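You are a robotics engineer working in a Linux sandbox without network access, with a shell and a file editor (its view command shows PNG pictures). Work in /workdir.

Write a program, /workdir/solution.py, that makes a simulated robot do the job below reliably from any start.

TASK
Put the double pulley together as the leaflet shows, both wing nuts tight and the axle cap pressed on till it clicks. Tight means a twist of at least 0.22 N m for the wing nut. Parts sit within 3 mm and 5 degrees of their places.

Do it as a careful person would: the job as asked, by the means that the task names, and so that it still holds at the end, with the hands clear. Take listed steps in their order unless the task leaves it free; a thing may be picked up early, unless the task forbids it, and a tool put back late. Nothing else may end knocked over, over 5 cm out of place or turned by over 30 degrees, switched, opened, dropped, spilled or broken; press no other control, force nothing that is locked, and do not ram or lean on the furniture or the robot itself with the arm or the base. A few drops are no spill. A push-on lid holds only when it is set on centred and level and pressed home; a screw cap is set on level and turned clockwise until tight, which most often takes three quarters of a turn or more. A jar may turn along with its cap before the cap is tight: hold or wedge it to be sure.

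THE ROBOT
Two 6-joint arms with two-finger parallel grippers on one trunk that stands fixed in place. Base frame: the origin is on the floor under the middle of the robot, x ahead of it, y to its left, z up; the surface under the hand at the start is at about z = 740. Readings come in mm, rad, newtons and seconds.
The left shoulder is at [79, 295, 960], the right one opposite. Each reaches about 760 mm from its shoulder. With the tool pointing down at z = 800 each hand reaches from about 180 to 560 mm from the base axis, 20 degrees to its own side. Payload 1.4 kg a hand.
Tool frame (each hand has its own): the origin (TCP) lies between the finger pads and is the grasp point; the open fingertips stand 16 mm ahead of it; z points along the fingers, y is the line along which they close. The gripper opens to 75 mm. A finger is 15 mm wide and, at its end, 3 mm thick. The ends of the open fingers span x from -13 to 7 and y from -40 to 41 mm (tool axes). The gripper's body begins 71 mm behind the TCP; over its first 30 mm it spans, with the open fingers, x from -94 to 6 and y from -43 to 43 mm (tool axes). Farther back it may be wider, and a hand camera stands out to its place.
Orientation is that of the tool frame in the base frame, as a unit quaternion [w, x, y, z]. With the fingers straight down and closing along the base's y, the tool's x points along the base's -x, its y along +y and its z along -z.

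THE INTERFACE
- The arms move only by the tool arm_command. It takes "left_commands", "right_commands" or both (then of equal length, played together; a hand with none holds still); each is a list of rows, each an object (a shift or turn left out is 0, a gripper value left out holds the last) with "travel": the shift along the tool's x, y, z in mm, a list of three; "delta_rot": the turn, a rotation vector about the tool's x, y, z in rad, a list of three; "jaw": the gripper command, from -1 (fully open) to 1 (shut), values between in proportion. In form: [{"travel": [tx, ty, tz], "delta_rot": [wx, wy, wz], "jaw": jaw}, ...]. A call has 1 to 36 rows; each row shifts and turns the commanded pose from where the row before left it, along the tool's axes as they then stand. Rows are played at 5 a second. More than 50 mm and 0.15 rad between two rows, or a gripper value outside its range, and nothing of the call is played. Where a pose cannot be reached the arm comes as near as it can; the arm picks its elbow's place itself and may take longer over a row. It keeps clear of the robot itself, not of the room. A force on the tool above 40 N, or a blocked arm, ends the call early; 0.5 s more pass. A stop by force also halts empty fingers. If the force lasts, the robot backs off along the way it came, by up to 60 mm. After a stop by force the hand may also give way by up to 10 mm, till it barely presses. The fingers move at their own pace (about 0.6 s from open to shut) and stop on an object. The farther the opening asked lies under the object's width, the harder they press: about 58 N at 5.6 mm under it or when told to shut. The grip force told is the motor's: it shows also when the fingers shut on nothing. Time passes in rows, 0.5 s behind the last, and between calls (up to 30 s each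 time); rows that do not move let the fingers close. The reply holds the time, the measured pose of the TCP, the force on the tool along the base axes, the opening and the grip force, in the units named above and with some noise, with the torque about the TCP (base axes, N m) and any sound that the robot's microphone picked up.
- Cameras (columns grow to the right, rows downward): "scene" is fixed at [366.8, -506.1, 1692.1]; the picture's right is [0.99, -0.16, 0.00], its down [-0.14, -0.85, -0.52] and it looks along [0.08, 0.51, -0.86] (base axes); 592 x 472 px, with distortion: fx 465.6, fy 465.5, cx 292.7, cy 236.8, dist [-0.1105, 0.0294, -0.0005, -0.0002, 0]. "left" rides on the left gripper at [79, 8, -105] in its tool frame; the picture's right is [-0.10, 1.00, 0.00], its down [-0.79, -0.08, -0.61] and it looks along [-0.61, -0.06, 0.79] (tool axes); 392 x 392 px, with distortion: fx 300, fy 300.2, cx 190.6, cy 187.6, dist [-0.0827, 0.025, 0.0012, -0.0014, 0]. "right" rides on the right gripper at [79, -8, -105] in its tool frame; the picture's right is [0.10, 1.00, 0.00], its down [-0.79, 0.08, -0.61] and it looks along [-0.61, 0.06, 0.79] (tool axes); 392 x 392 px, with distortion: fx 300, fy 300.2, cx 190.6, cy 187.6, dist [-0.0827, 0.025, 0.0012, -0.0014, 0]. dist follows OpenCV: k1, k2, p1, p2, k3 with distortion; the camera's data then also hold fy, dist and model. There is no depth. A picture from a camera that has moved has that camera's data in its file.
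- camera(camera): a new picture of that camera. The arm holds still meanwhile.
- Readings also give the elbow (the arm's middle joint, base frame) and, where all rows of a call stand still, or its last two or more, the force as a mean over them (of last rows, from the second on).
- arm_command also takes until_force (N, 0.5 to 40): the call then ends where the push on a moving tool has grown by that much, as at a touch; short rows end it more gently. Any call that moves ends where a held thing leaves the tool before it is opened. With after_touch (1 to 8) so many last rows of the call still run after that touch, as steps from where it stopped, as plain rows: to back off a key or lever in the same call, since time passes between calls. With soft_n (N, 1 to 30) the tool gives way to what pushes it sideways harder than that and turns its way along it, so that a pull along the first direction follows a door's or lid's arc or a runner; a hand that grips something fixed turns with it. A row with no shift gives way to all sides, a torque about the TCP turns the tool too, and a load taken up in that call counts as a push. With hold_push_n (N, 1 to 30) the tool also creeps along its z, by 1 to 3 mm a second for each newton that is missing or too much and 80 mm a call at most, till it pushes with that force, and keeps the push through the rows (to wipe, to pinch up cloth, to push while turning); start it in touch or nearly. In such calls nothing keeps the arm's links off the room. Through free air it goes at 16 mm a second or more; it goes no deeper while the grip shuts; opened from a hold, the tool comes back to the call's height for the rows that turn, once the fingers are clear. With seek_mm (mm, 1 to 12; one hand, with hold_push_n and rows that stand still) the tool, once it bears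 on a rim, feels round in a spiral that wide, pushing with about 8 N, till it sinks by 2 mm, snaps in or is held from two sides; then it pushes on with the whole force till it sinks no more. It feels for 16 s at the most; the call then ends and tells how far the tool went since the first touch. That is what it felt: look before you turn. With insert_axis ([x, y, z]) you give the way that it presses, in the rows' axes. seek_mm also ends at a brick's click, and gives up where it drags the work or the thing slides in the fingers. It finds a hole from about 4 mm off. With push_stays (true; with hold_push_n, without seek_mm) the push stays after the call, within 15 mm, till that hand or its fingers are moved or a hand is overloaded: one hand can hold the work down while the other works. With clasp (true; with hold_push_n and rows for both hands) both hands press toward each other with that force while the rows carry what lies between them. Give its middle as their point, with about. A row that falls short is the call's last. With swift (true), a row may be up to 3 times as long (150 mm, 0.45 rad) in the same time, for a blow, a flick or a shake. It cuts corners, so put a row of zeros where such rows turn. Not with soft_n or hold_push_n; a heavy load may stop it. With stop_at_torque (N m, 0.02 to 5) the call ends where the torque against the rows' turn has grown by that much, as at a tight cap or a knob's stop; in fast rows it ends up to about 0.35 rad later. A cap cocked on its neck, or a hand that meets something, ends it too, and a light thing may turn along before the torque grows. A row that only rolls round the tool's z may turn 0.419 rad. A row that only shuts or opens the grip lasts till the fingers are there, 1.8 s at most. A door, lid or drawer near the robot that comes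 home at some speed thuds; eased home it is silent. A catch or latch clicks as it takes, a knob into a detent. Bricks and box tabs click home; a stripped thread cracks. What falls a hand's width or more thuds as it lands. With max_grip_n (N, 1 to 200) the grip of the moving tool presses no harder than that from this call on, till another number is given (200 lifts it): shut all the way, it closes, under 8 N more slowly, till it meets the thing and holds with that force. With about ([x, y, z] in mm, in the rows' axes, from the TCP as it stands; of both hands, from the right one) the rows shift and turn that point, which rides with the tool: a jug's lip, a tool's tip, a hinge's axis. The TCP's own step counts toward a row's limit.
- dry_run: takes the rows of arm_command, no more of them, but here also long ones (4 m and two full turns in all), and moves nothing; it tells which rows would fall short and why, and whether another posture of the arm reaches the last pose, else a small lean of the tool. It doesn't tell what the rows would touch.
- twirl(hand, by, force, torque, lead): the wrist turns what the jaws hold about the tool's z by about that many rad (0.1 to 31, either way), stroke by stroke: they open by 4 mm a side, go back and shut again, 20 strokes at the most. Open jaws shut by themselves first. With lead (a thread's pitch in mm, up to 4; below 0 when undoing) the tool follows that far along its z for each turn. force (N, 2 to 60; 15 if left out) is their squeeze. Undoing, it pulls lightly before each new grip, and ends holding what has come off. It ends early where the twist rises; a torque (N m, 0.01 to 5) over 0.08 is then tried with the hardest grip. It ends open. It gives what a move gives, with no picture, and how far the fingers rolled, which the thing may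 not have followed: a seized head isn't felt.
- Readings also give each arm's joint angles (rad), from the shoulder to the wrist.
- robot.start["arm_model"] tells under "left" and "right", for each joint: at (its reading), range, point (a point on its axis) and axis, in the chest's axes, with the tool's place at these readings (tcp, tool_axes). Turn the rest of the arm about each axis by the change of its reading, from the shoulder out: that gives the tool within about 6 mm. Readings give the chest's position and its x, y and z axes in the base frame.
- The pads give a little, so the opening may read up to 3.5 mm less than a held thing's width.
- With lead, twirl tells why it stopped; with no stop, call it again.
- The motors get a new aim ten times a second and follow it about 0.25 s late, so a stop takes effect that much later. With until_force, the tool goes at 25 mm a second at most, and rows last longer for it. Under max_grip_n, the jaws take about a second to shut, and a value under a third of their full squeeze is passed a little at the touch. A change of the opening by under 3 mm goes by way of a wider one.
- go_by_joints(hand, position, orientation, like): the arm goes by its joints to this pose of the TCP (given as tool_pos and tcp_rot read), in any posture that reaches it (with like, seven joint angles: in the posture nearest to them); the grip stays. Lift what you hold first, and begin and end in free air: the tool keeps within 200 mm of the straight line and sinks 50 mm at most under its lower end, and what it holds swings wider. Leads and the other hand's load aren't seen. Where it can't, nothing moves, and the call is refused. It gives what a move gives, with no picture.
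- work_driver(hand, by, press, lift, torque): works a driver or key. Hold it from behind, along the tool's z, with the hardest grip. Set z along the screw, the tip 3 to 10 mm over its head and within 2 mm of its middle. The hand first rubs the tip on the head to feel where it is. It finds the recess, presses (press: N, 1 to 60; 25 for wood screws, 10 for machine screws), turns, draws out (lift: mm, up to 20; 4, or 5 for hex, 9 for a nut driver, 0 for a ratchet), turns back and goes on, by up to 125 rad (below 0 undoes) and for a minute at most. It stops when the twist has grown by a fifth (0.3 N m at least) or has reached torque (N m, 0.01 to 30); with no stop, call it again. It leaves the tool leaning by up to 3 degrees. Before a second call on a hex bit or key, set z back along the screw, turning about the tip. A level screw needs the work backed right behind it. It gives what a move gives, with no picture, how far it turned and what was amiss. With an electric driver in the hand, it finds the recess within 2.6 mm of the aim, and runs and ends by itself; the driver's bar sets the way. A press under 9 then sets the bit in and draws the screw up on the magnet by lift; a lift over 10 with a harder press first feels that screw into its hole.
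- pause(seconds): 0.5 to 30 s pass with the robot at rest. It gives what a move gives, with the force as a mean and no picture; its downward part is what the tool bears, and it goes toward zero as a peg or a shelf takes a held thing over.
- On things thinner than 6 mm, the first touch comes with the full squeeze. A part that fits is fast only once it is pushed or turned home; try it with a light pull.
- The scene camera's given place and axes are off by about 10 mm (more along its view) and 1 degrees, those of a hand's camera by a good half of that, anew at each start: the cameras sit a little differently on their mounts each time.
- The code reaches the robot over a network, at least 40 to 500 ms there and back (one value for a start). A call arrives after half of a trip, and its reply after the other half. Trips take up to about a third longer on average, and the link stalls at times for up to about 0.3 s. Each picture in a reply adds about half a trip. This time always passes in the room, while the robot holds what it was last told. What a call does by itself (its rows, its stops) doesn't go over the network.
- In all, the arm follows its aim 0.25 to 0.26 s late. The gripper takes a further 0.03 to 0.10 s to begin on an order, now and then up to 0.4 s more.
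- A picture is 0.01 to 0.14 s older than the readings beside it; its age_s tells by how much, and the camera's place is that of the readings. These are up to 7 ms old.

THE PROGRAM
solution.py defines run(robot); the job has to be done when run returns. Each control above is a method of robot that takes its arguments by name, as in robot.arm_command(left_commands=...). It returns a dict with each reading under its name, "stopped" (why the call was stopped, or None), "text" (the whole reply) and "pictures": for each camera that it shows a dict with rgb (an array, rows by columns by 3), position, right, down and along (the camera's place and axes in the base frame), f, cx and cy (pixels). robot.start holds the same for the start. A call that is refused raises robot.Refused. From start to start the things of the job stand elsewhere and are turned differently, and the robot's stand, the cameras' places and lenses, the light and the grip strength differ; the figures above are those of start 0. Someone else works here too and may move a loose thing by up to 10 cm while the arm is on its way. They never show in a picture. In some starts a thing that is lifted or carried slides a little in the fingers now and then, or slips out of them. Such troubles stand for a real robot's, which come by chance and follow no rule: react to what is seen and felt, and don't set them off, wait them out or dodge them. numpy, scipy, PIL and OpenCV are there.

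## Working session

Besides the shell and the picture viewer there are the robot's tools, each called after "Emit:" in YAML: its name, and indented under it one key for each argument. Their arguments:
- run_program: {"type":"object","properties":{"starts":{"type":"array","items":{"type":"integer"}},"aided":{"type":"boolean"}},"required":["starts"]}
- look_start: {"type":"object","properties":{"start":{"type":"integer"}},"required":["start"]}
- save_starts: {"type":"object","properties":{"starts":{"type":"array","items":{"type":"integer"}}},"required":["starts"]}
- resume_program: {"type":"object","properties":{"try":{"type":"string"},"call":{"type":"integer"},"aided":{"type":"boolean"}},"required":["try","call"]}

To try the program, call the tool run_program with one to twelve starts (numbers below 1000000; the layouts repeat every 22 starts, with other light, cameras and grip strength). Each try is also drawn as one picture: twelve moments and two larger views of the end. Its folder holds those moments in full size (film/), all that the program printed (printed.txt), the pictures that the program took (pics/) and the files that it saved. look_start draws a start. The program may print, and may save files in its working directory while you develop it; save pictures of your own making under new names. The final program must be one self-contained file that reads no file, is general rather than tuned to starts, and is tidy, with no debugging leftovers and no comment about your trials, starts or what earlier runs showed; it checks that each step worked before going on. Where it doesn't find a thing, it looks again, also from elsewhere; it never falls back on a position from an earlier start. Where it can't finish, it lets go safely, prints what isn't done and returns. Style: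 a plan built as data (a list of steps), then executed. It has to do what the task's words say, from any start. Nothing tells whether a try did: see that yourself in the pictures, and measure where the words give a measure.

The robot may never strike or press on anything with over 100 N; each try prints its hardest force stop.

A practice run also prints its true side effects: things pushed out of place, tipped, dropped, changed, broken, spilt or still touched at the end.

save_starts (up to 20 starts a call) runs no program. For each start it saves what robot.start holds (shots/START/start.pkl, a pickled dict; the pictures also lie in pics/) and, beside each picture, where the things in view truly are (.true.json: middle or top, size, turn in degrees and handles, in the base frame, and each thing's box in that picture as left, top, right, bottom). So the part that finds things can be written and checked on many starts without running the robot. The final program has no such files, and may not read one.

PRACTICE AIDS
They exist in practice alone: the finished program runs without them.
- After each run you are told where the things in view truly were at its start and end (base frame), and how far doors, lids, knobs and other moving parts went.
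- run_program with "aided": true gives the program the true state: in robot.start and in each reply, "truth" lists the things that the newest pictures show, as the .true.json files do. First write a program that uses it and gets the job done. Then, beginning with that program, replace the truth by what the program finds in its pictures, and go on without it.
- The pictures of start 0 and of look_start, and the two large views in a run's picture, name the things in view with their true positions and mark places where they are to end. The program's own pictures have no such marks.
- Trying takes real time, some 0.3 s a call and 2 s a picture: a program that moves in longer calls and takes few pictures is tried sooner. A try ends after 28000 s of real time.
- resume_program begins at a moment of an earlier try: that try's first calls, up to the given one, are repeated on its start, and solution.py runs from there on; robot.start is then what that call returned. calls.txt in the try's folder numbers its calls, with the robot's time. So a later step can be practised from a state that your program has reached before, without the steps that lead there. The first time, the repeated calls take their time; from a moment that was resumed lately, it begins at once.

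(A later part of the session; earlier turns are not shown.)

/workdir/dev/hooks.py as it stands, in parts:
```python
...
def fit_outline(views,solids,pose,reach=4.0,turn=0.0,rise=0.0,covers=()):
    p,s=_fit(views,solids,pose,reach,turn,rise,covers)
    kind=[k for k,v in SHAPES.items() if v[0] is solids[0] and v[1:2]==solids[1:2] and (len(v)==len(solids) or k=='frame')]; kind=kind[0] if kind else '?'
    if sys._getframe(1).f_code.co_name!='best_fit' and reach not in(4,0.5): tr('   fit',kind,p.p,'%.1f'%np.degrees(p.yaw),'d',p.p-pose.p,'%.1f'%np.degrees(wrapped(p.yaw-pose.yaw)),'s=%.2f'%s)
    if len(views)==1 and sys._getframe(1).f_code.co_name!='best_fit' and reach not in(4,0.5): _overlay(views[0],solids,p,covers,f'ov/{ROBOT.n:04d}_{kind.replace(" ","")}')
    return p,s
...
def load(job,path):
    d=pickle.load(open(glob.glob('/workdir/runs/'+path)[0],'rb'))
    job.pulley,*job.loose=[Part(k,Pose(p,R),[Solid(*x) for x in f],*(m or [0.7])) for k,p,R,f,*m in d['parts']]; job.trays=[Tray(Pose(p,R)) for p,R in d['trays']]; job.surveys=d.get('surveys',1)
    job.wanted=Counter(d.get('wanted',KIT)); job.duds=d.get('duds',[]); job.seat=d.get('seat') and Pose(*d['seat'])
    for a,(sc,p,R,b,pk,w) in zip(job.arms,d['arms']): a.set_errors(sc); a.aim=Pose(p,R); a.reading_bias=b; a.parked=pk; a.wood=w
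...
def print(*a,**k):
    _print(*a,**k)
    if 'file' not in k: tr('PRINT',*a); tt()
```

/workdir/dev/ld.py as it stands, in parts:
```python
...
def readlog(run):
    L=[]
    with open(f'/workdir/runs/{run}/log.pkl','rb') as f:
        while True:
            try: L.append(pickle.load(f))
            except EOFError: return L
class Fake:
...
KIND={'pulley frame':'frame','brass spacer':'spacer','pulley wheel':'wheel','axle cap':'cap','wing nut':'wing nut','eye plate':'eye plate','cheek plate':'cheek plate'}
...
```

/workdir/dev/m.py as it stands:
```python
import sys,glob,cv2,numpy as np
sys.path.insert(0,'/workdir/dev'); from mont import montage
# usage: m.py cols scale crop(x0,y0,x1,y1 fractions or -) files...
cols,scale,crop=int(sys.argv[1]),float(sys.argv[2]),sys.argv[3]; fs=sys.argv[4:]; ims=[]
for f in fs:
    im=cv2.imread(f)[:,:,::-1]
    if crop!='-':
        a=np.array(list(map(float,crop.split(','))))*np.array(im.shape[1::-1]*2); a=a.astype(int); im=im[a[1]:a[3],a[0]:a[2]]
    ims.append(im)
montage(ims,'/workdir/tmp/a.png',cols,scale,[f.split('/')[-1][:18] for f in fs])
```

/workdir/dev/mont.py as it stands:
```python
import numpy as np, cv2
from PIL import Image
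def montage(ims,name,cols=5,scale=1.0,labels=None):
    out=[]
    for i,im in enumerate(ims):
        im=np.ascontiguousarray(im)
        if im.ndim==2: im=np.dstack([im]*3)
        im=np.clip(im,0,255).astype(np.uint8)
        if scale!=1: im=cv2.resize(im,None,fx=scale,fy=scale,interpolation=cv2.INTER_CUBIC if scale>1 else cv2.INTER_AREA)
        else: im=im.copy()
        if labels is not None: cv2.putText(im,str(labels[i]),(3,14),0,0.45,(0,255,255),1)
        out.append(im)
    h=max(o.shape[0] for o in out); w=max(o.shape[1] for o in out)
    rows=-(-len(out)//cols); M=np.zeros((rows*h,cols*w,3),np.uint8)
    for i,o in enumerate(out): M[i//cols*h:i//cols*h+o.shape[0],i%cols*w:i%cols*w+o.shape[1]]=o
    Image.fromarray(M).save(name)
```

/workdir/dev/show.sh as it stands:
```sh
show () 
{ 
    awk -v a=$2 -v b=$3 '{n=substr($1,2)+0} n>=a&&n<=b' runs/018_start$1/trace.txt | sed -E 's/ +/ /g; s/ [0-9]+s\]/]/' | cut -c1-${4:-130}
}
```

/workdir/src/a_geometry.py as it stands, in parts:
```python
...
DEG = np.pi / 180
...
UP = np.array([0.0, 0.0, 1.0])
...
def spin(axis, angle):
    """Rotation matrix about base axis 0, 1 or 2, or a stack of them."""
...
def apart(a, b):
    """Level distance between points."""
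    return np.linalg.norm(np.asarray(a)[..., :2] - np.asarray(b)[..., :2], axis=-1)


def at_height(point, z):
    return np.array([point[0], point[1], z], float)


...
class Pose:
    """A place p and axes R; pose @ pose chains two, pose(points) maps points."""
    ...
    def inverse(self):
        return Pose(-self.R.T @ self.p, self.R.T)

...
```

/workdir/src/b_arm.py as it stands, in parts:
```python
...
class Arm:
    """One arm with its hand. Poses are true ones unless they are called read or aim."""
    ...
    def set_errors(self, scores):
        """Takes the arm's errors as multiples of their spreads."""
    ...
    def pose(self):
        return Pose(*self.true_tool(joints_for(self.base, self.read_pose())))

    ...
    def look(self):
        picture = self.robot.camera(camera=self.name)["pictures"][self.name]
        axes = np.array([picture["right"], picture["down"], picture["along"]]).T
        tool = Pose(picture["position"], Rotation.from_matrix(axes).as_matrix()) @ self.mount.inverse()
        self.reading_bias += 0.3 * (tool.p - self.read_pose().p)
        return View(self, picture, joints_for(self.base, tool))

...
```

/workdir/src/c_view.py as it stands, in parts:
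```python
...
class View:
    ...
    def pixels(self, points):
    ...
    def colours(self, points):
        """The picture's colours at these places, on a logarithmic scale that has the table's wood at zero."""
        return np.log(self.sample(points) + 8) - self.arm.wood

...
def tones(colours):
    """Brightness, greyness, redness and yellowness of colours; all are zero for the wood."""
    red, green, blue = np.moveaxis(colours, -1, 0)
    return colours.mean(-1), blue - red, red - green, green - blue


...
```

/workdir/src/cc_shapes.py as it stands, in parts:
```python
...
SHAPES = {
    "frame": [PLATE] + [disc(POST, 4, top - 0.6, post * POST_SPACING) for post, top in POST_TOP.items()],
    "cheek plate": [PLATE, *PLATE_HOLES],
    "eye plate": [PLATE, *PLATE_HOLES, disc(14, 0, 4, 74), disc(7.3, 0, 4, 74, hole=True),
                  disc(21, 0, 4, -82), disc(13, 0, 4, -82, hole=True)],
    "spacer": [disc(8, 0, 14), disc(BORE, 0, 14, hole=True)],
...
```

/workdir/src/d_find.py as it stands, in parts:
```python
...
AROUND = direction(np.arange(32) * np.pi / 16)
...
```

```bash
cd /workdir; . dev/show.sh; show 0 269 290 140 | grep -v "TRUTH\|SURVEY"; R=runs/018_start0; python dev/m.py 2 0.8 - $R/ov/0149_spacer.jpg $R/ov/0281_spacer.jpg; cp tmp/a.png tmp/b.png; python dev/m.py 2 1 - $R/film/06_282s.png $R/film/08_483s.png
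```

```text
[269] CHECKPOINT survey
[269] pick_up spacer right held [ 0. 0. 16.] lean 0 cost 7.26
[270] r fly 23 [ 403.91 -257.42 795.6 ] h-3.2 lag [1.49 0.19 3.56] F [-2. -0.6 0.2] Mz -0.02 w 34.4 
[271] fit spacer [ 401.48 -256.48 744. ] 0.0 d [-0.95 1.15 0. ] 0.0 s=0.57
[272] r steer 3 [ 402.59 -256.53 775.88] h-2.9 lag [2.59 0.34 3.59] F [ 1.5 -0.5 0.1] Mz 0.0 w 34.4 
[273] r steer 2 [ 400.83 -256.87 766.05] h-2.9 lag [ 1.93 -0.04 3.68] F [-0.3 -0.1 0.9] Mz 0.01 w 34.4 
[274] r touch_down 3 [ 401.34 -256.68 761.73] h-2.9 lag [2.43 0.16 3.38] F [ 0.2 -0.6 -0.2] Mz -0.01 w 34.4 
[275] r touch_down 3 [ 401.55 -256.69 760.13] h-2.9 lag [2.63 0.16 5.78] F [-0.7 0.6 3.9] Mz 0.03 w 34.4 
[276] r touch_down 3 [ 401.65 -256.9 760.03] h-2.9 lag [ 2.73 -0.04 9.68] F [-0.8 0.1 5.6] Mz -0.03 w 34.4 
[277] r pick_up 2 [ 401.76 -256.87 760.17] h-2.4 lag [ 2.83 -0.04 9.78] F [ 0. -0.9 5.3] Mz 0.09 w 16.8 
[277] find_post spacer right held [ 0.3 0. 16.15] lean 0 cost 7.26 52.0
[278] r rise 7 [ 391.8 -260.78 837.77] h-2.3 lag [ -9.89 -3.91 -10.87] F [-0.5 -1. -3.3] Mz 0.09 w 16.8 
[279] r fly 19 [290.2 42.82 831.18] h-1.6 lag [-0.64 -5.95 -2.43] F [ 0.5 -0.6 -2.7] Mz -0.06 w 16.8 
[279] line_up spacer right held [ 0.3 0. 16.15] lean 0 cost 7.26 [0. 0. 0.]
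[280] r steer 3 [291.87 49.15 819.67] h-1.8 lag [ 0.42 -5.56 -2.89] F [ 0.6 0.5 -2. ] Mz -0.05 w 16.8 
[281] fit spacer [289.17 51.41 803.3 ] 0.6 d [-2. 2.4 0. ] 0.0 s=0.40
[281] fit spacer [301.62 29.61 803.3 ] 0.6 d [-2.8 -2.8 0. ] 0.0 s=0.00
[281] PRINT Trying to put a lower spacer on the second post: the spacer is not where it was.
[281] free_hands
[281] put_down spacer right held [ 0.3 0. 16.15] lean 0 cost 7.26
[282] r rise 3 [288.69 42.69 836.23] h-1.7 lag [ -3.14 -6.36 -12.73] F [-0.3 0.9 -3.4] Mz 0.0 w 16.8 
[283] r fly 20 [ 357.44 -177.9 798.79] h22.5 lag [ 7.14 2.03 17.08] F [ 2.8 -4.1 7.7] Mz -0.17 w 17.2 
[284] r steer 5 [ 352.2 -175.13 765.91] h22.3 lag [ 9.04 6.77 19.61] F [ 0.4 -2.2 11. ] Mz -0.07 w 18.3 
[285] r touch_down 3 [ 352.2 -175.13 765.91] h22.3 lag [ 9.04 6.77 23.61] F [-0.6 -2.9 14.1] Mz -0.01 w 18.3 
[286] r put_down 2 [ 352.2 -175.13 765.91] h22.3 lag [ 9.04 6.77 19.61] F [ 2. -2.6 10.8] Mz -0.08 w 18.3 
[287] r let_go 2 [ 353.48 -179.28 766.61] h22.6 lag [10.34 2.57 20.31] F [ 1.2 -0.5 12.3] Mz -0.01 w 28.1 
[288] r let_go 4 [ 348.98 -180.14 777.47] h22.7 lag [ 5.94 1.57 -0.59] F [1.5 0.3 0.7] Mz -0.01 w 28.1 
[289] r relax 2 [ 349.99 -179.95 777.82] h22.6 lag [1. 0.2 0.3] F [ 0.6 -0.4 1.5] Mz 0.0 w 28.1 
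[290] r free_hands 2 [ 349.58 -179.62 778.12] h22.7 lag [0.6 0.5 0.6] F [ 0. -0.6 0.3] Mz -0.02 w 40.1 
```

View /workdir/tmp/b.png

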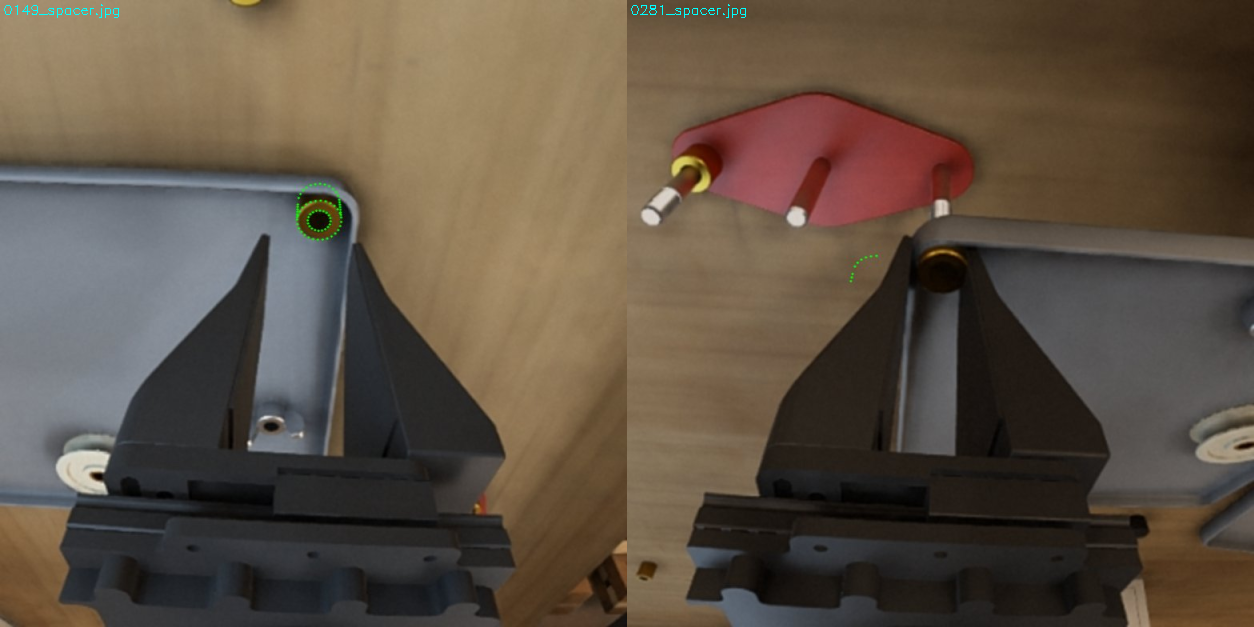

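View /workdir/tmp/a.png

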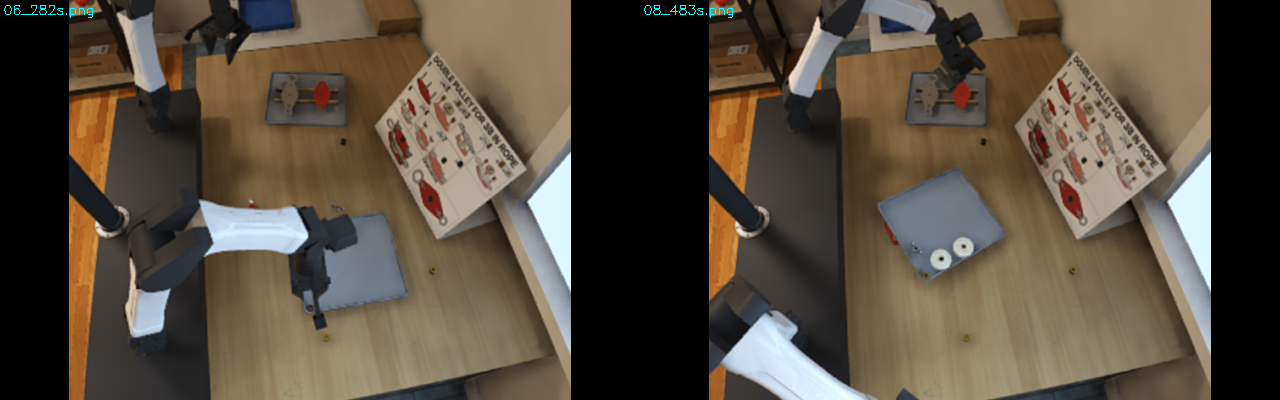

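```bash
cd /workdir; cat > dev/r1.py <<'E'
exec(open('/workdir/dev/ld.py').read())
for s in range(0,22):
    T={}
    for f in glob.glob(f'/workdir/shots/{s}/pics/*.true.json')+glob.glob(f'/workdir/shots/{s}/*.true.json'):
        d=json.load(open(f)); d=d if isinstance(d,list) else d.get('things',d)
        for t in d: T[(t['name'],tuple(t['centre']))]=t
    T=list(T.values())
    if s==0: print([t['name'] for t in T], T[0])
    trays=[t for t in T if 'tray' in t['name']]
    out=[]
    for t in T:
        if t['name'] in KIND and 'plate' not in t['name']:
            for y in trays:
                P=Pose(at_height(y['centre'],0),spin(2,y['yaw']*DEG)); l=np.abs(P.inverse()(at_height(t['centre'],0)))[:2]
                half=np.array(y['size'][:2])/2
                g=half-l
                if g.min()>-25 and g.min()<40: out.append(f"{KIND[t['name']]} {g.round()} z{t['foot_top_z'][0]:.0f}")
    print(s,len(T),len(trays),*out,sep=' | ')
E
python dev/r1.py
```

```text
['pulley frame', 'pulley wheel', 'cheek plate', 'eye plate', 'brass spacer', 'brass spacer', 'pulley wheel', 'brass spacer', 'brass spacer', 'wing nut', 'wing nut', 'axle cap', 'plate tray', 'wheel tray'] {'name': 'pulley frame', 'centre': [412.0, 30.0, 766.0], 'size': [128.0, 59.0, 52.0], 'yaw': -177.0, 'tilt': 0, 'foot_top_z': [740.0, 792.0], 'box': [26, 97, 95, 202]}
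0 | 14 | 2 | spacer [12. 15.] z744 | wheel [31. 48.] z744 | wing nut [103.  32.] z744
1 | 14 | 2 | spacer [107.  16.] z744
2 | 13 | 1
3 | 14 | 2 | spacer [27. 78.] z744
4 | 14 | 2 | spacer [29. 93.] z744 | cap [28. 12.] z744
5 | 14 | 2 | spacer [ 21. 109.] z744
6 | 14 | 2
7 | 13 | 1
8 | 14 | 2 | cap [93. 17.] z744
9 | 14 | 2 | spacer [ -9. 100.] z740 | wing nut [53. 25.] z744 | cap [100.  11.] z744
10 | 14 | 2 | spacer [85. 18.] z744
11 | 14 | 2 | wheel [ 34. 129.] z744 | spacer [43. 36.] z744 | wing nut [-23.  41.] z740
12 | 13 | 1
13 | 14 | 2 | wheel [ 29. 129.] z744 | spacer [  7. -22.] z740 | wing nut [20. 72.] z744
14 | 14 | 2 | wheel [104.  36.] z744 | spacer [118.  30.] z744
15 | 13 | 2 | spacer [13. 87.] z744 | wing nut [ 16. -14.] z740
16 | 14 | 2 | wheel [73. 37.] z744 | cap [ 29. 122.] z744
17 | 14 | 2 | wheel [55. 31.] z744
18 | 14 | 2 | spacer [98. 37.] z744 | cap [-17.  77.] z740
19 | 14 | 2 | wheel [29. 91.] z744 | spacer [102.  -9.] z740 | wing nut [35. 27.] z744 | cap [-24.   1.] z740
20 | 14 | 2 | spacer [ 24. 129.] z744 | spacer [72. 25.] z744
21 | 15 | 3 | spacer [ 12. 130.] z744 | spacer [84. 18.] z744
```

```bash
cd /workdir; cat > dev/taps.py <<'E'
import sys,glob,re
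for d in sorted(glob.glob(f'/workdir/runs/{sys.argv[1]}_*'),key=lambda d:int(d.split('start')[-1])):
    T=open(d+'/trace.txt').read().split('\n'); out=[]
    for l in T:
        m=re.match(r'\[(\d+).*?\] find_post (.*?) (left|right) held',l)
        if m: out.append([m.group(2),m.group(3)[0],m.group(1),0])
        if '] line_up' in l and out: out[-1][-1]+=1
    print(d.split('/')[-1],*[f'{k}/{a}@{c}:{n}' for k,a,c,n in out if n>int(sys.argv[2])])
E
python dev/taps.py 018 1; . dev/show.sh; show 12 566 582 150 | grep -v TRUTH
```

```text
018_start0 spacer/l@117:2
018_start1 spacer/r@272:6 wheel/r@367:3
018_start3 spacer/r@144:2
018_start5 spacer/r@167:2 eye plate/l@232:4 spacer/l@300:2 spacer/r@350:2 cheek plate/l@425:4
018_start6 wheel/l@305:2 spacer/r@427:2 wing nut/r@521:3
018_start8 spacer/l@184:2 eye plate/l@252:4 cheek plate/l@530:7 wing nut/r@726:2
018_start10 spacer/r@347:3
018_start11 wheel/r@302:2 spacer/r@368:2 cheek plate/l@452:7 wing nut/r@548:2
018_start12 eye plate/l@234:4 cheek plate/l@510:2
018_start13 eye plate/l@203:7 spacer/r@345:2 wheel/r@385:2 cheek plate/l@419:4 wing nut/r@521:2
018_start14
018_start17 spacer/r@167:2 spacer/r@319:2 wing nut/r@440:2
[566] r steer 2 [ 515.9 -304.73 767.3 ] h-268.2 lag [0.33 1.59 2.89] F [ 0.1 -0.1 0.7] Mz -0.01 w 55.6 
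[567] r touch_down 3 [ 516.5 -304.95 764.07] h-268.1 lag [0.93 1.39 3.69] F [0. 0.4 0.2] Mz 0.01 w 55.6 
[568] r touch_down 3 [ 516.71 -305.16 761.15] h-268.1 lag [1.13 1.19 4.79] F [0.5 0.2 1.5] Mz 0.01 w 55.6 
[569] r touch_down 3 [ 516.81 -305.06 760.85] h-268.1 lag [1.23 1.29 8.49] F [-0.8 -0.4 2.7] Mz 0.01 w 56.0 
[570] r pick_up 2 [ 515.43 -304.85 760.67] h-268.0 lag [-0.17 1.49 8.29] F [-1.3 -0.6 4. ] Mz 0.04 w 35.6 
[570] put_down wing nut right held [ 2.58 0. 17.1 ] lean 18 cost 4.14
[571] r rise 7 [ 515.02 -305.13 844.41] h-268.0 lag [-0.47 -0.28 -5.55] F [-2.3 -0.3 -0.8] Mz -0.03 w 35.6 
[572] r fly 24 [ 387.39 -179.93 783.96] h20.3 lag [0.1 1.15 1.89] F [-0.4 -0.6 -0.4] Mz 0.02 w 35.6 
[573] r steer 3 [ 387.37 -181.76 763.34] h19.9 lag [0.18 0.46 1.2 ] F [-0.2 0.5 -0.7] Mz 0.01 w 35.6 
[574] r touch_down 3 [ 387.06 -181.5 758.77] h20.0 lag [-0.12 0.76 0.7 ] F [0. 0.1 0.7] Mz -0.01 w 35.6 
[575] r touch_down 3 [ 387.95 -181.52 756.54] h19.9 lag [0.78 0.76 2.5 ] F [-1.1 0.1 3.3] Mz -0.03 w 35.6 
[576] r touch_down 3 [ 388.15 -181.22 756.83] h19.9 lag [0.98 1.06 6.8 ] F [-1. -0.2 5.5] Mz -0.05 w 35.6 
[577] r put_down 2 [ 387.74 -181.02 756.64] h20.1 lag [0.58 1.26 2.6 ] F [0.2 0.4 2.6] Mz 0.0 w 35.6 
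[578] r let_go 2 [ 387.74 -181.02 756.64] h20.1 lag [0.58 1.26 2.6 ] F [ 0. -0.8 3. ] Mz -0.02 w 35.6 
[579] r let_go 4 [ 385.2 -181.4 782.87] h20.1 lag [-2.02 0.66 -3.6 ] F [-0.4 -0.3 -1.2] Mz -0.01 w 35.6 
[579] pick_up wing nut right held [ 0. 0. 16.] lean 0 cost 0.51
[580] r rise 5 [ 385.76 -180.56 848.12] h20.0 lag [0. 0. 0.] F [-0.5 -0.5 -0.7] Mz -0.05 w 28.0 stopped in row 5 (right hand): the held thing left the
[580] PRINT Trying to start a wing nut on the second post: it slipped out of the right hand.
[580] free_hands
[581] r relax 2 [ 385.76 -180.56 848.12] h20.0 lag [0. 0. 0.] F [0.4 0.2 0.3] Mz 0.03 w 28.0 
[582] r free_hands 2 [ 385.76 -180.56 848.12] h20.0 lag [0. 0. 0.] F [ 0.2 -0.1 0.8] Mz -0.02 w 40.0 
```

```bash
cd /workdir; cat > dev/plates.py <<'E'
import sys,glob,re,numpy as np
np.set_printoptions(precision=1,suppress=True,linewidth=200)
def vec(s): return np.array(list(map(float,s.split())))
for d in sorted(glob.glob(f'/workdir/runs/{sys.argv[1]}_*'),key=lambda d:int(d.split('start')[-1])):
    T=open(d+'/trace.txt').read().split('\n'); cur=None
    for l in T:
        m=re.match(r'\[(\d+).*?\] find_post (.*?) (left|right) held \[(.*?)\] lean (\d+)',l)
        if m: cur=dict(kind=m.group(2),arm=m.group(3)[0],call=m.group(1),lean=m.group(5),n=0,rows=[]) if 'plate' in m.group(2) else None
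        if not cur: continue
        if '] line_up' in l: cur['n']+=1
        m=re.search(r'fit (\w+ plate|frame) \[(.*?)\] (\S+) d \[(.*?)\] (\S+) s=(\S+)',l)
        if m:
            k='frame' if m.group(1)=='frame' else 'plate'
            if 'slid' in cur:
                e=cur['last'][0]-(cur['frame'][0]-cur['plate'][0]+cur['tool'][0]); 
                print(d[-7:],cur['kind'][:3],cur['arm'],'n',cur['n'],'h%4.0f'%cur['last'][1],'aside',(cur['tool'][0]-cur['last'][0])[:2],'slid err',e[:2],'yaw %.1f'%((cur['last'][1]-cur['tool'][1]+cur['plate'][1]-cur['frame'][1]+90)%180-90),'z %.1f dz %.1f'%(cur['frame'][0][2]-740,cur['plate'][0][2]-cur['tool'][0][2]),'s',cur['plate'][2],cur['frame'][2],'after',(vec(m.group(2))-cur['frame'][0])); cur=None; continue
            cur[k]=(vec(m.group(2)),float(m.group(3)),m.group(6)); cur['tool']=cur['now']
        m=re.search(r'  [lr] (\w+) \d+ \[(.*?)\] h(\S+)',l)
        if m:
            cur['now']=(vec(m.group(2)),float(m.group(3)))
            if 'slid' not in cur: cur['last']=cur['now']
        if '] slide_down' in l: cur['slid']=1
E
python dev/plates.py 018
```

```text
_start1 eye l n 1 h -91 aside [71.1 -3.4] slid err [ 0.2 -0.5] yaw -0.1 z 0.5 dz -10.8 s 0.60 0.56 after [-0.  -0.3  1. ]
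_start1 che l n 1 h -91 aside [68.3 -1.8] slid err [-0.2 -1.2] yaw -0.1 z 0.2 dz -8.4 s 0.75 0.55 after [-0.7 -1.3  0.5]
_start3 eye l n 1 h -88 aside [67.9  1.3] slid err [-0.2  0.4] yaw 0.0 z 1.1 dz -11.5 s 0.60 0.59 after [-0.2 -0.6  0.4]
_start5 eye l n 4 h -88 aside [70.2  1.7] slid err [ 0.2 -1.2] yaw -0.2 z 0.6 dz -11.1 s 0.55 0.58 after [0.1 1.6 0.2]
_start5 che l n 4 h -89 aside [70.9 -0.7] slid err [-0.4  0.4] yaw 0.0 z 1.0 dz -10.5 s 0.69 0.59 after [-1.2  0.5 -0.3]
_start6 eye l n 1 h -89 aside [66.8 -0.5] slid err [0.  0.1] yaw -0.2 z 0.0 dz -10.1 s 0.61 0.60 after [0.5 0.5 0.7]
_start6 che l n 1 h -89 aside [69.9 -1.7] slid err [-0.1 -0.3] yaw -0.1 z 0.0 dz -9.1 s 0.71 0.58 after [0.2 0.5 0.5]
_start8 eye l n 4 h -89 aside [72.3 -2.7] slid err [-1.6  0. ] yaw -0.1 z 0.4 dz -10.3 s 0.56 0.54 after [-0.   1.3  0.4]
_start8 che l n 7 h -89 aside [71.3 -1.9] slid err [-1.9 -0.3] yaw 0.1 z 1.5 dz -10.7 s 0.70 0.60 after [-0.4 -0.1 -1.5]
start10 eye l n 1 h -89 aside [69.2  1.3] slid err [ 0.7 -0.7] yaw 0.0 z -1.2 dz -9.3 s 0.63 0.55 after [-0.1  0.3  1.2]
start11 eye l n 1 h -90 aside [67.  -2.6] slid err [0.1 0.2] yaw -0.2 z -1.5 dz -10.6 s 0.61 0.54 after [-0.4 -0.5  0.5]
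start11 che l n 7 h -90 aside [72.8  0.1] slid err [-1.8 -1.2] yaw -0.3 z -1.4 dz -9.6 s 0.70 0.60 after [-0.1 -0.7 -0.1]
start12 eye l n 4 h -90 aside [70.9 -0.9] slid err [-0.4  0.1] yaw 0.1 z -0.5 dz -9.9 s 0.56 0.60 after [ 0.3 -0.   0.3]
start12 che l n 2 h -90 aside [68.1 -3.4] slid err [-0.2 -0. ] yaw 0.1 z 0.0 dz -10.7 s 0.65 0.56 after [-1.1 -0.   0.3]
start13 eye l n 7 h -91 aside [70.   0.2] slid err [-1.7 -3.1] yaw 0.1 z 1.3 dz -12.4 s 0.56 0.56 after [-0.5 -0.1 -0.1]
start13 che l n 4 h -92 aside [70.4 -4.6] slid err [ 0.6 -0.5] yaw 0.1 z 0.2 dz -8.8 s 0.70 0.59 after [-0.5 -0.4 -0.4]
start14 eye l n 1 h -87 aside [64.2  2.3] slid err [0.6 0.4] yaw 0.3 z 1.5 dz -11.7 s 0.59 0.56 after [0.3 0.3 0. ]
start14 che l n 1 h -90 aside [66.4 -0.3] slid err [-0.1 -0.7] yaw -0.1 z 1.5 dz -9.7 s 0.68 0.54 after [-0.7 -1.4  0. ]
start17 eye l n 1 h -89 aside [66.4  1.4] slid err [-0.1 -0.1] yaw -0.1 z 1.5 dz -10.1 s 0.62 0.57 after [0.2 0.7 0. ]
start17 che l n 1 h -89 aside [69.7  1.5] slid err [ 0.  -0.5] yaw 0.0 z 1.5 dz -10.6 s 0.68 0.54 after [0.  0.3 0. ]
```

```bash
cd /workdir; cat dev/q1.py dev/mont.py; grep -h -A1 "NUT" runs/018_start5/trace.txt | cut -c1-600 | head -8
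```

```text
exec(open('/workdir/dev/ld.py').read())
import re
SEQ=[('spacer',-1,4),('spacer',1,4),('wheel',0,4),('eye plate',0,18),('spacer',-1,22),('spacer',1,22),('wheel',0,22),('cheek plate',0,36)]
def cks(run): return sorted(glob.glob(f'runs/{run}/ck_*.pkl'),key=lambda f:int(f.split('_')[-1][:-4]))
ims=[]
for run in ['013_start4','013_start9']:
    arms,V,truth=loadviews(run); C=[(int(f.split('_')[-1][:-4]),pickle.load(open(f,'rb'))) for f in cks(run)]
    for a,x in zip(arms.values(),C[0][1]['arms']): a.set_errors(x[0]); a.wood=x[5]
    for v in V: v.relocate()
    for k,(n,d) in enumerate(C[1:10]):
        v=[v for v in V if v.call==n][0]; kind,p,R,f=d['parts'][0]; whole=Part(kind,Pose(p,R),[Solid(*x) for x in f]); out=[]
        def score(solids,base): return fit_outline([v],solids,whole.pose,3.5,covers=[(base,whole.pose)])[1]
        if k:
            kind,post,level=SEQ[k-1]; m=len(SHAPES[kind]); own=whole.fitted[-m:]; below=whole.solids[:-m]
            out.append(f'{kind}: '+' '.join(f'{score([s.moved(0,dz) for s in own],below):.2f}' for dz in(0,10,20)))
        if k<8:
            kind,post,level=SEQ[k]
            out.append(f'absent {kind}: '+' '.join(f'{score([s.moved(post*50,level,r) for s in SHAPES[kind]],whole.solids):.2f}' for r in(0,1)))
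        print(run,n,*out,sep=' | '); ims.append(v.rgb[30:230,40:340])
montage(ims,'tmp/a.png',5,1)
import numpy as np, cv2
from PIL import Image
def montage(ims,name,cols=5,scale=1.0,labels=None):
    out=[]
    for i,im in enumerate(ims):
        im=np.ascontiguousarray(im)
        if im.ndim==2: im=np.dstack([im]*3)
        im=np.clip(im,0,255).astype(np.uint8)
        if scale!=1: im=cv2.resize(im,None,fx=scale,fy=scale,interpolation=cv2.INTER_CUBIC if scale>1 else cv2.INTER_AREA)
        else: im=im.copy()
        if labels is not None: cv2.putText(im,str(labels[i]),(3,14),0,0.45,(0,255,255),1)
        out.append(im)
    h=max(o.shape[0] for o in out); w=max(o.shape[1] for o in out)
    rows=-(-len(out)//cols); M=np.zeros((rows*h,cols*w,3),np.uint8)
    for i,o in enumerate(out): M[i//cols*h:i//cols*h+o.shape[0],i%cols*w:i%cols*w+o.shape[1]]=o
    Image.fromarray(M).save(name)
[489 715s] NUT (np.float64(46.0), 148)
[489 715s] TRUTH [('pulley fr', [290.0, -3.0], -94.0, [740.0, 792.0]), ('pulley wh', [291.0, -3.0], -90.0, [762.0, 775.0]), ('cheek pla', [290.0, -2.0], -94.0, [776.0, 780.0]), ('eye plate', [291.0, 5.0], -94.0, [758.0, 762.0]), ('brass spa', [294.0, 47.0], -78.0, [744.0, 758.0]), ('brass spa', [287.0, -53.0], 128.0, [762.0, 776.0]), ('pulley wh', [290.0, -3.0], 56.0, [744.0, 757.0]), ('brass spa', [293.0, 48.0], 84.0, [762.0, 776.0]), ('brass spa', [287.0, -52.0], -72.0, [744.0, 758.0]), ('wing nut', [287.0, -53.0], -31.0, [787.0, 807.0])]
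--
[517 757s] NUT (np.float64(41.0), 170)
[517 757s] TRUTH [('pulley fr', [292.0, 0.0], -96.0, [740.0, 792.0]), ('pulley wh', [292.0, -1.0], -92.0, [762.0, 775.0]), ('cheek pla', [292.0, -1.0], -96.0, [776.0, 780.0]), ('eye plate', [293.0, 7.0], -96.0, [758.0, 762.0]), ('brass spa', [297.0, 49.0], -80.0, [744.0, 758.0]), ('brass spa', [287.0, -51.0], 126.0, [762.0, 776.0]), ('pulley wh', [292.0, -1.0], 54.0, [744.0, 757.0]), ('brass spa', [297.0, 49.0], 82.0, [762.0, 776.0]), ('brass spa', [287.0, -50.0], -74.0, [744.0, 758.0]), ('wing nut', [287.0, -50.0], -33.0, [787.0, 807.0]), ('wing nut', [283.0, 35.0], -27.0, [780.0, 800.0])]
--
[525 772s] NUT (np.float64(47.0), 145)
[525 772s] TRUTH [('pulley fr', [294.0, -1.0], -98.0, [740.0, 792.0]), ('pulley wh', [294.0, -1.0], -94.0, [762.0, 775.0]), ('cheek pla', [294.0, -1.0], -98.0, [776.0, 780.0]), ('eye plate', [295.0, 6.0], -98.0, [758.0, 762.0]), ('brass spa', [301.0, 48.0], -82.0, [744.0, 758.0]), ('brass spa', [287.0, -51.0], 124.0, [762.0, 776.0]), ('pulley wh', [294.0, -1.0], 53.0, [744.0, 757.0]), ('brass spa', [301.0, 49.0], 79.0, [762.0, 776.0]), ('brass spa', [287.0, -50.0], -76.0, [744.0, 758.0]), ('wing nut', [287.0, -50.0], -35.0, [787.0, 807.0]), ('wing nut', [286.0, 35.0], -29.0, [780.0, 800.0])]
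```

```bash
cd /workdir; cat > dev/cases.py <<'E'
# collects the views of a run with the state at that time -> tmp/cases_RUN.pkl
exec(open('/workdir/dev/ld.py').read())
import re
def vec(s): return np.array(list(map(float,s.split())))
out=[]
for d in sorted(glob.glob(f'/workdir/runs/{sys.argv[1]}_*'),key=lambda d:int(d.split('start')[-1])):
    run=os.path.basename(d); L=readlog(run)
    C=sorted((int(f.split('_')[-1][:-4]),f) for f in glob.glob(d+'/ck_*.pkl')); C=[(n,pickle.load(open(f,'rb'))) for n,f in C]
    held=None; frame=None; seen=set(); step=None; width={}
    def case(n,**k):
        name,kw,x=L[n]; ck=[c for m,c in C if m<n][-1]; i=int(kw['camera']=='right')
        rep=[r for _,_,r in L[:n] if 'left_width' in r][-1]
        pk=ck['parts'][0]
        out.append(dict(run=run,n=n,arm=kw['camera'],pic=x['pictures'][kw['camera']],reply={k:v for k,v in rep.items() if k not in('pictures','truth')},scores=ck['arms'][i][0],wood=ck['arms'][i][5],fitted=pk[3],truth=x.get('truth'),step=step,**k))
    for l in open(d+'/trace.txt'):
        m=re.match(r'\[(\d+) ',l)
        if not m: continue
        n=int(m.group(1))
        if '] STEP' in l: step=l.split('STEP ')[1].strip()
        m=re.search(r'find_post (.*?) (left|right) held \[(.*?)\]',l)
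        if m: held=(m.group(1),vec(m.group(3)),n)
        if 'slide_down' in l or 'PRINT' in l or 'NUT' in l: held=None
        m=re.search(r'fit (.*?) \[(.*?)\] (\S+) d \[(.*?)\] (\S+) s=(\S+)',l)
        if m and m.group(1)=='frame': frame=(vec(m.group(2)),float(m.group(3)))
        if m and held and m.group(1)==held[0] and n not in seen: seen.add(n); case(n,what='held',kind=held[0],held=held[1],pick=held[2],yaw=float(m.group(3))-float(m.group(5)),old=(vec(m.group(2)),float(m.group(6))))
        if '] NUT' in l: case(n,what='nut',frame=frame,said=l.split('NUT ')[1].strip())
pickle.dump(out,open(f'/workdir/tmp/cases_{sys.argv[1]}.pkl','wb')); print(len(out))
E
cat >> dev/ld.py <<'E'
def caseview(c):
    r=Fake(c['reply']); a=Arm(r,c['arm']); a.set_errors(c['scores']); a.wood=c['wood']; r.next={'pictures':{c['arm']:c['pic']}}; return a.look()
E
python dev/cases.py 018
cat > dev/n1.py <<'E'
exec(open('/workdir/dev/ld.py').read())
C=[c for c in pickle.load(open('tmp/cases_018.pkl','rb')) if c['what']=='nut']; ims=[]; lab=[]
for c in C:
    v=caseview(c); P=Pose(c['frame'][0],spin(2,c['frame'][1]*DEG)); post=-1 if 'first' in c['step'] else 1
    at=P([post*50,0,0]); T=[t for t in c['truth'] if t['name']=='wing nut' and apart(t['centre'],at)<7]
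    def fit(level,wings): return fit_outline([v],SHAPES['wing nut'],Pose(at+level*UP,spin(2,wings)),0.5,6*DEG)
    g=max(product(np.arange(40,48),np.arange(0,180,12)*DEG),key=lambda g:fit(*g)[1]); pose,s=fit(*g)
    ring=pose(AROUND*6+11*UP); light,grey,red,yellow=tones(v.colours(ring[None])[0]); r=red-yellow.clip(0)
    hub=fit_outline([v],SHAPES['wing nut'][:2],pose,0.3,covers=[(SHAPES['wing nut'],pose)])[1]; wing=fit_outline([v],SHAPES['wing nut'][2:],pose,0.3,covers=[(SHAPES['wing nut'],pose)])[1]
    print(c['run'][4:],c['n'],'TRUE' if T else 'bare',T and T[0]['foot_top_z'][0]-740,g[0],'s %.2f hub %.2f wing %.2f red %.2f'%(s,hub,wing,(r>0.2).mean()))
    u=v.pixels(at+52*UP).astype(int); ims.append(cv2.resize(np.pad(v.rgb,((60,60),(60,60),(0,0)))[u[1]+15:u[1]+105,u[0]+15:u[0]+105],None,fx=1.5,fy=1.5,interpolation=cv2.INTER_CUBIC)); lab.append(f"{c['run'][9:]}/{c['n']}{'T' if T else 'b'}")
montage(ims,'tmp/a.png',10,1,lab)
E
python dev/n1.py
```

```text
509
start1 577 TRUE 47.0 43 s 0.45 hub 0.35 wing 0.57 red 0.25
start1 604 bare [] 41 s 0.36 hub 0.31 wing 0.45 red 0.59
start1 613 TRUE 47.0 47 s 0.51 hub 0.59 wing 0.47 red 0.00
start1 657 TRUE 40.0 41 s 0.54 hub 0.61 wing 0.47 red 0.00
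start1 668 bare [] 42 s 0.36 hub 0.41 wing 0.31 red 0.78
start1 774 bare [] 41 s 0.37 hub 0.43 wing 0.29 red 0.78
start1 880 bare [] 40 s 0.36 hub 0.42 wing 0.29 red 0.81
start1 986 bare [] 40 s 0.36 hub 0.44 wing 0.29 red 0.78
start1 1092 bare [] 40 s 0.36 hub 0.43 wing 0.31 red 0.78
start5 489 TRUE 47.0 46 s 0.56 hub 0.53 wing 0.60 red 0.00
start5 517 bare [] 41 s 0.42 hub 0.38 wing 0.48 red 0.78
start5 525 TRUE 47.0 47 s 0.52 hub 0.57 wing 0.51 red 0.00
start5 567 TRUE 40.0 40 s 0.56 hub 0.62 wing 0.57 red 0.00
start5 578 bare [] 41 s 0.36 hub 0.37 wing 0.36 red 0.78
start5 685 bare [] 41 s 0.36 hub 0.39 wing 0.36 red 0.78
start5 792 bare [] 40 s 0.35 hub 0.40 wing 0.30 red 0.78
start5 899 bare [] 42 s 0.35 hub 0.39 wing 0.33 red 0.81
start5 1006 bare [] 41 s 0.35 hub 0.40 wing 0.34 red 0.81
start6 554 TRUE 47.0 44 s 0.54 hub 0.57 wing 0.59 red 0.00
start6 576 TRUE 47.0 44 s 0.64 hub 0.62 wing 0.65 red 0.00
start6 585 TRUE 47.0 45 s 0.51 hub 0.59 wing 0.43 red 0.00
start6 632 TRUE 40.0 40 s 0.50 hub 0.54 wing 0.50 red 0.00
start6 643 TRUE 47.0 47 s 0.51 hub 0.63 wing 0.44 red 0.00
start6 678 TRUE 40.0 41 s 0.53 hub 0.61 wing 0.52 red 0.00
start8 716 TRUE 47.0 45 s 0.64 hub 0.66 wing 0.66 red 0.00
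start8 756 TRUE 47.0 45 s 0.53 hub 0.49 wing 0.60 red 0.00
start8 765 TRUE 47.0 46 s 0.45 hub 0.47 wing 0.44 red 0.00
start8 807 TRUE 40.0 40 s 0.53 hub 0.60 wing 0.51 red 0.00
start8 818 TRUE 47.0 47 s 0.51 hub 0.52 wing 0.48 red 0.00
start8 865 TRUE 40.0 40 s 0.60 hub 0.62 wing 0.58 red 0.00
start11 540 TRUE 47.0 45 s 0.60 hub 0.69 wing 0.55 red 0.00
start11 570 TRUE 47.0 46 s 0.56 hub 0.63 wing 0.53 red 0.00
start11 578 TRUE 47.0 47 s 0.55 hub 0.66 wing 0.50 red 0.00
start11 623 TRUE 40.0 40 s 0.52 hub 0.52 wing 0.54 red 0.00
start11 634 TRUE 47.0 45 s 0.53 hub 0.60 wing 0.49 red 0.00
start11 676 TRUE 40.0 40 s 0.52 hub 0.60 wing 0.48 red 0.00
start12 560 bare [] 40 s 0.40 hub 0.36 wing 0.43 red 0.78
start12 795 bare [] 40 s 0.34 hub 0.38 wing 0.30 red 0.78
start12 804 bare [] 40 s 0.35 hub 0.41 wing 0.29 red 0.78
start12 910 bare [] 40 s 0.36 hub 0.40 wing 0.31 red 0.78
start12 1016 bare [] 41 s 0.36 hub 0.37 wing 0.29 red 0.78
start12 1122 bare [] 40 s 0.35 hub 0.41 wing 0.32 red 0.78
start12 1228 bare [] 40 s 0.35 hub 0.39 wing 0.32 red 0.78
start13 494 TRUE 47.0 47 s 0.61 hub 0.65 wing 0.54 red 0.00
start13 551 TRUE 47.0 44 s 0.54 hub 0.52 wing 0.60 red 0.00
start13 560 TRUE 47.0 47 s 0.51 hub 0.58 wing 0.48 red 0.00
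start13 604 TRUE 40.0 40 s 0.51 hub 0.54 wing 0.52 red 0.00
start13 615 TRUE 47.0 47 s 0.53 hub 0.60 wing 0.48 red 0.00
start13 661 TRUE 40.0 40 s 0.52 hub 0.52 wing 0.52 red 0.00
start14 427 TRUE 47.0 44 s 0.63 hub 0.65 wing 0.63 red 0.00
start14 454 bare [] 45 s 0.35 hub 0.31 wing 0.37 red 0.81
start14 462 TRUE 47.0 47 s 0.54 hub 0.65 wing 0.50 red 0.00
start14 511 TRUE 40.0 40 s 0.51 hub 0.54 wing 0.51 red 0.00
start14 522 bare [] 40 s 0.40 hub 0.39 wing 0.41 red 0.78
start14 629 bare [] 40 s 0.39 hub 0.40 wing 0.42 red 0.75
start14 736 bare [] 40 s 0.38 hub 0.38 wing 0.42 red 0.75
start14 843 bare [] 41 s 0.39 hub 0.40 wing 0.38 red 0.78
start14 950 bare [] 41 s 0.38 hub 0.37 wing 0.37 red 0.78
start17 430 TRUE 47.0 45 s 0.59 hub 0.65 wing 0.61 red 0.00
start17 470 bare [] 42 s 0.42 hub 0.41 wing 0.38 red 0.78
start17 478 TRUE 47.0 47 s 0.49 hub 0.53 wing 0.45 red 0.00
start17 520 TRUE 40.0 43 s 0.50 hub 0.53 wing 0.51 red 0.00
start17 531 bare [] 42 s 0.38 hub 0.40 wing 0.35 red 0.78
start17 638 bare [] 40 s 0.36 hub 0.38 wing 0.37 red 0.78
start17 745 bare [] 42 s 0.35 hub 0.38 wing 0.32 red 0.78
start17 852 bare [] 42 s 0.35 hub 0.37 wing 0.33 red 0.78
start17 959 bare [] 41 s 0.36 hub 0.38 wing 0.34 red 0.78
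```

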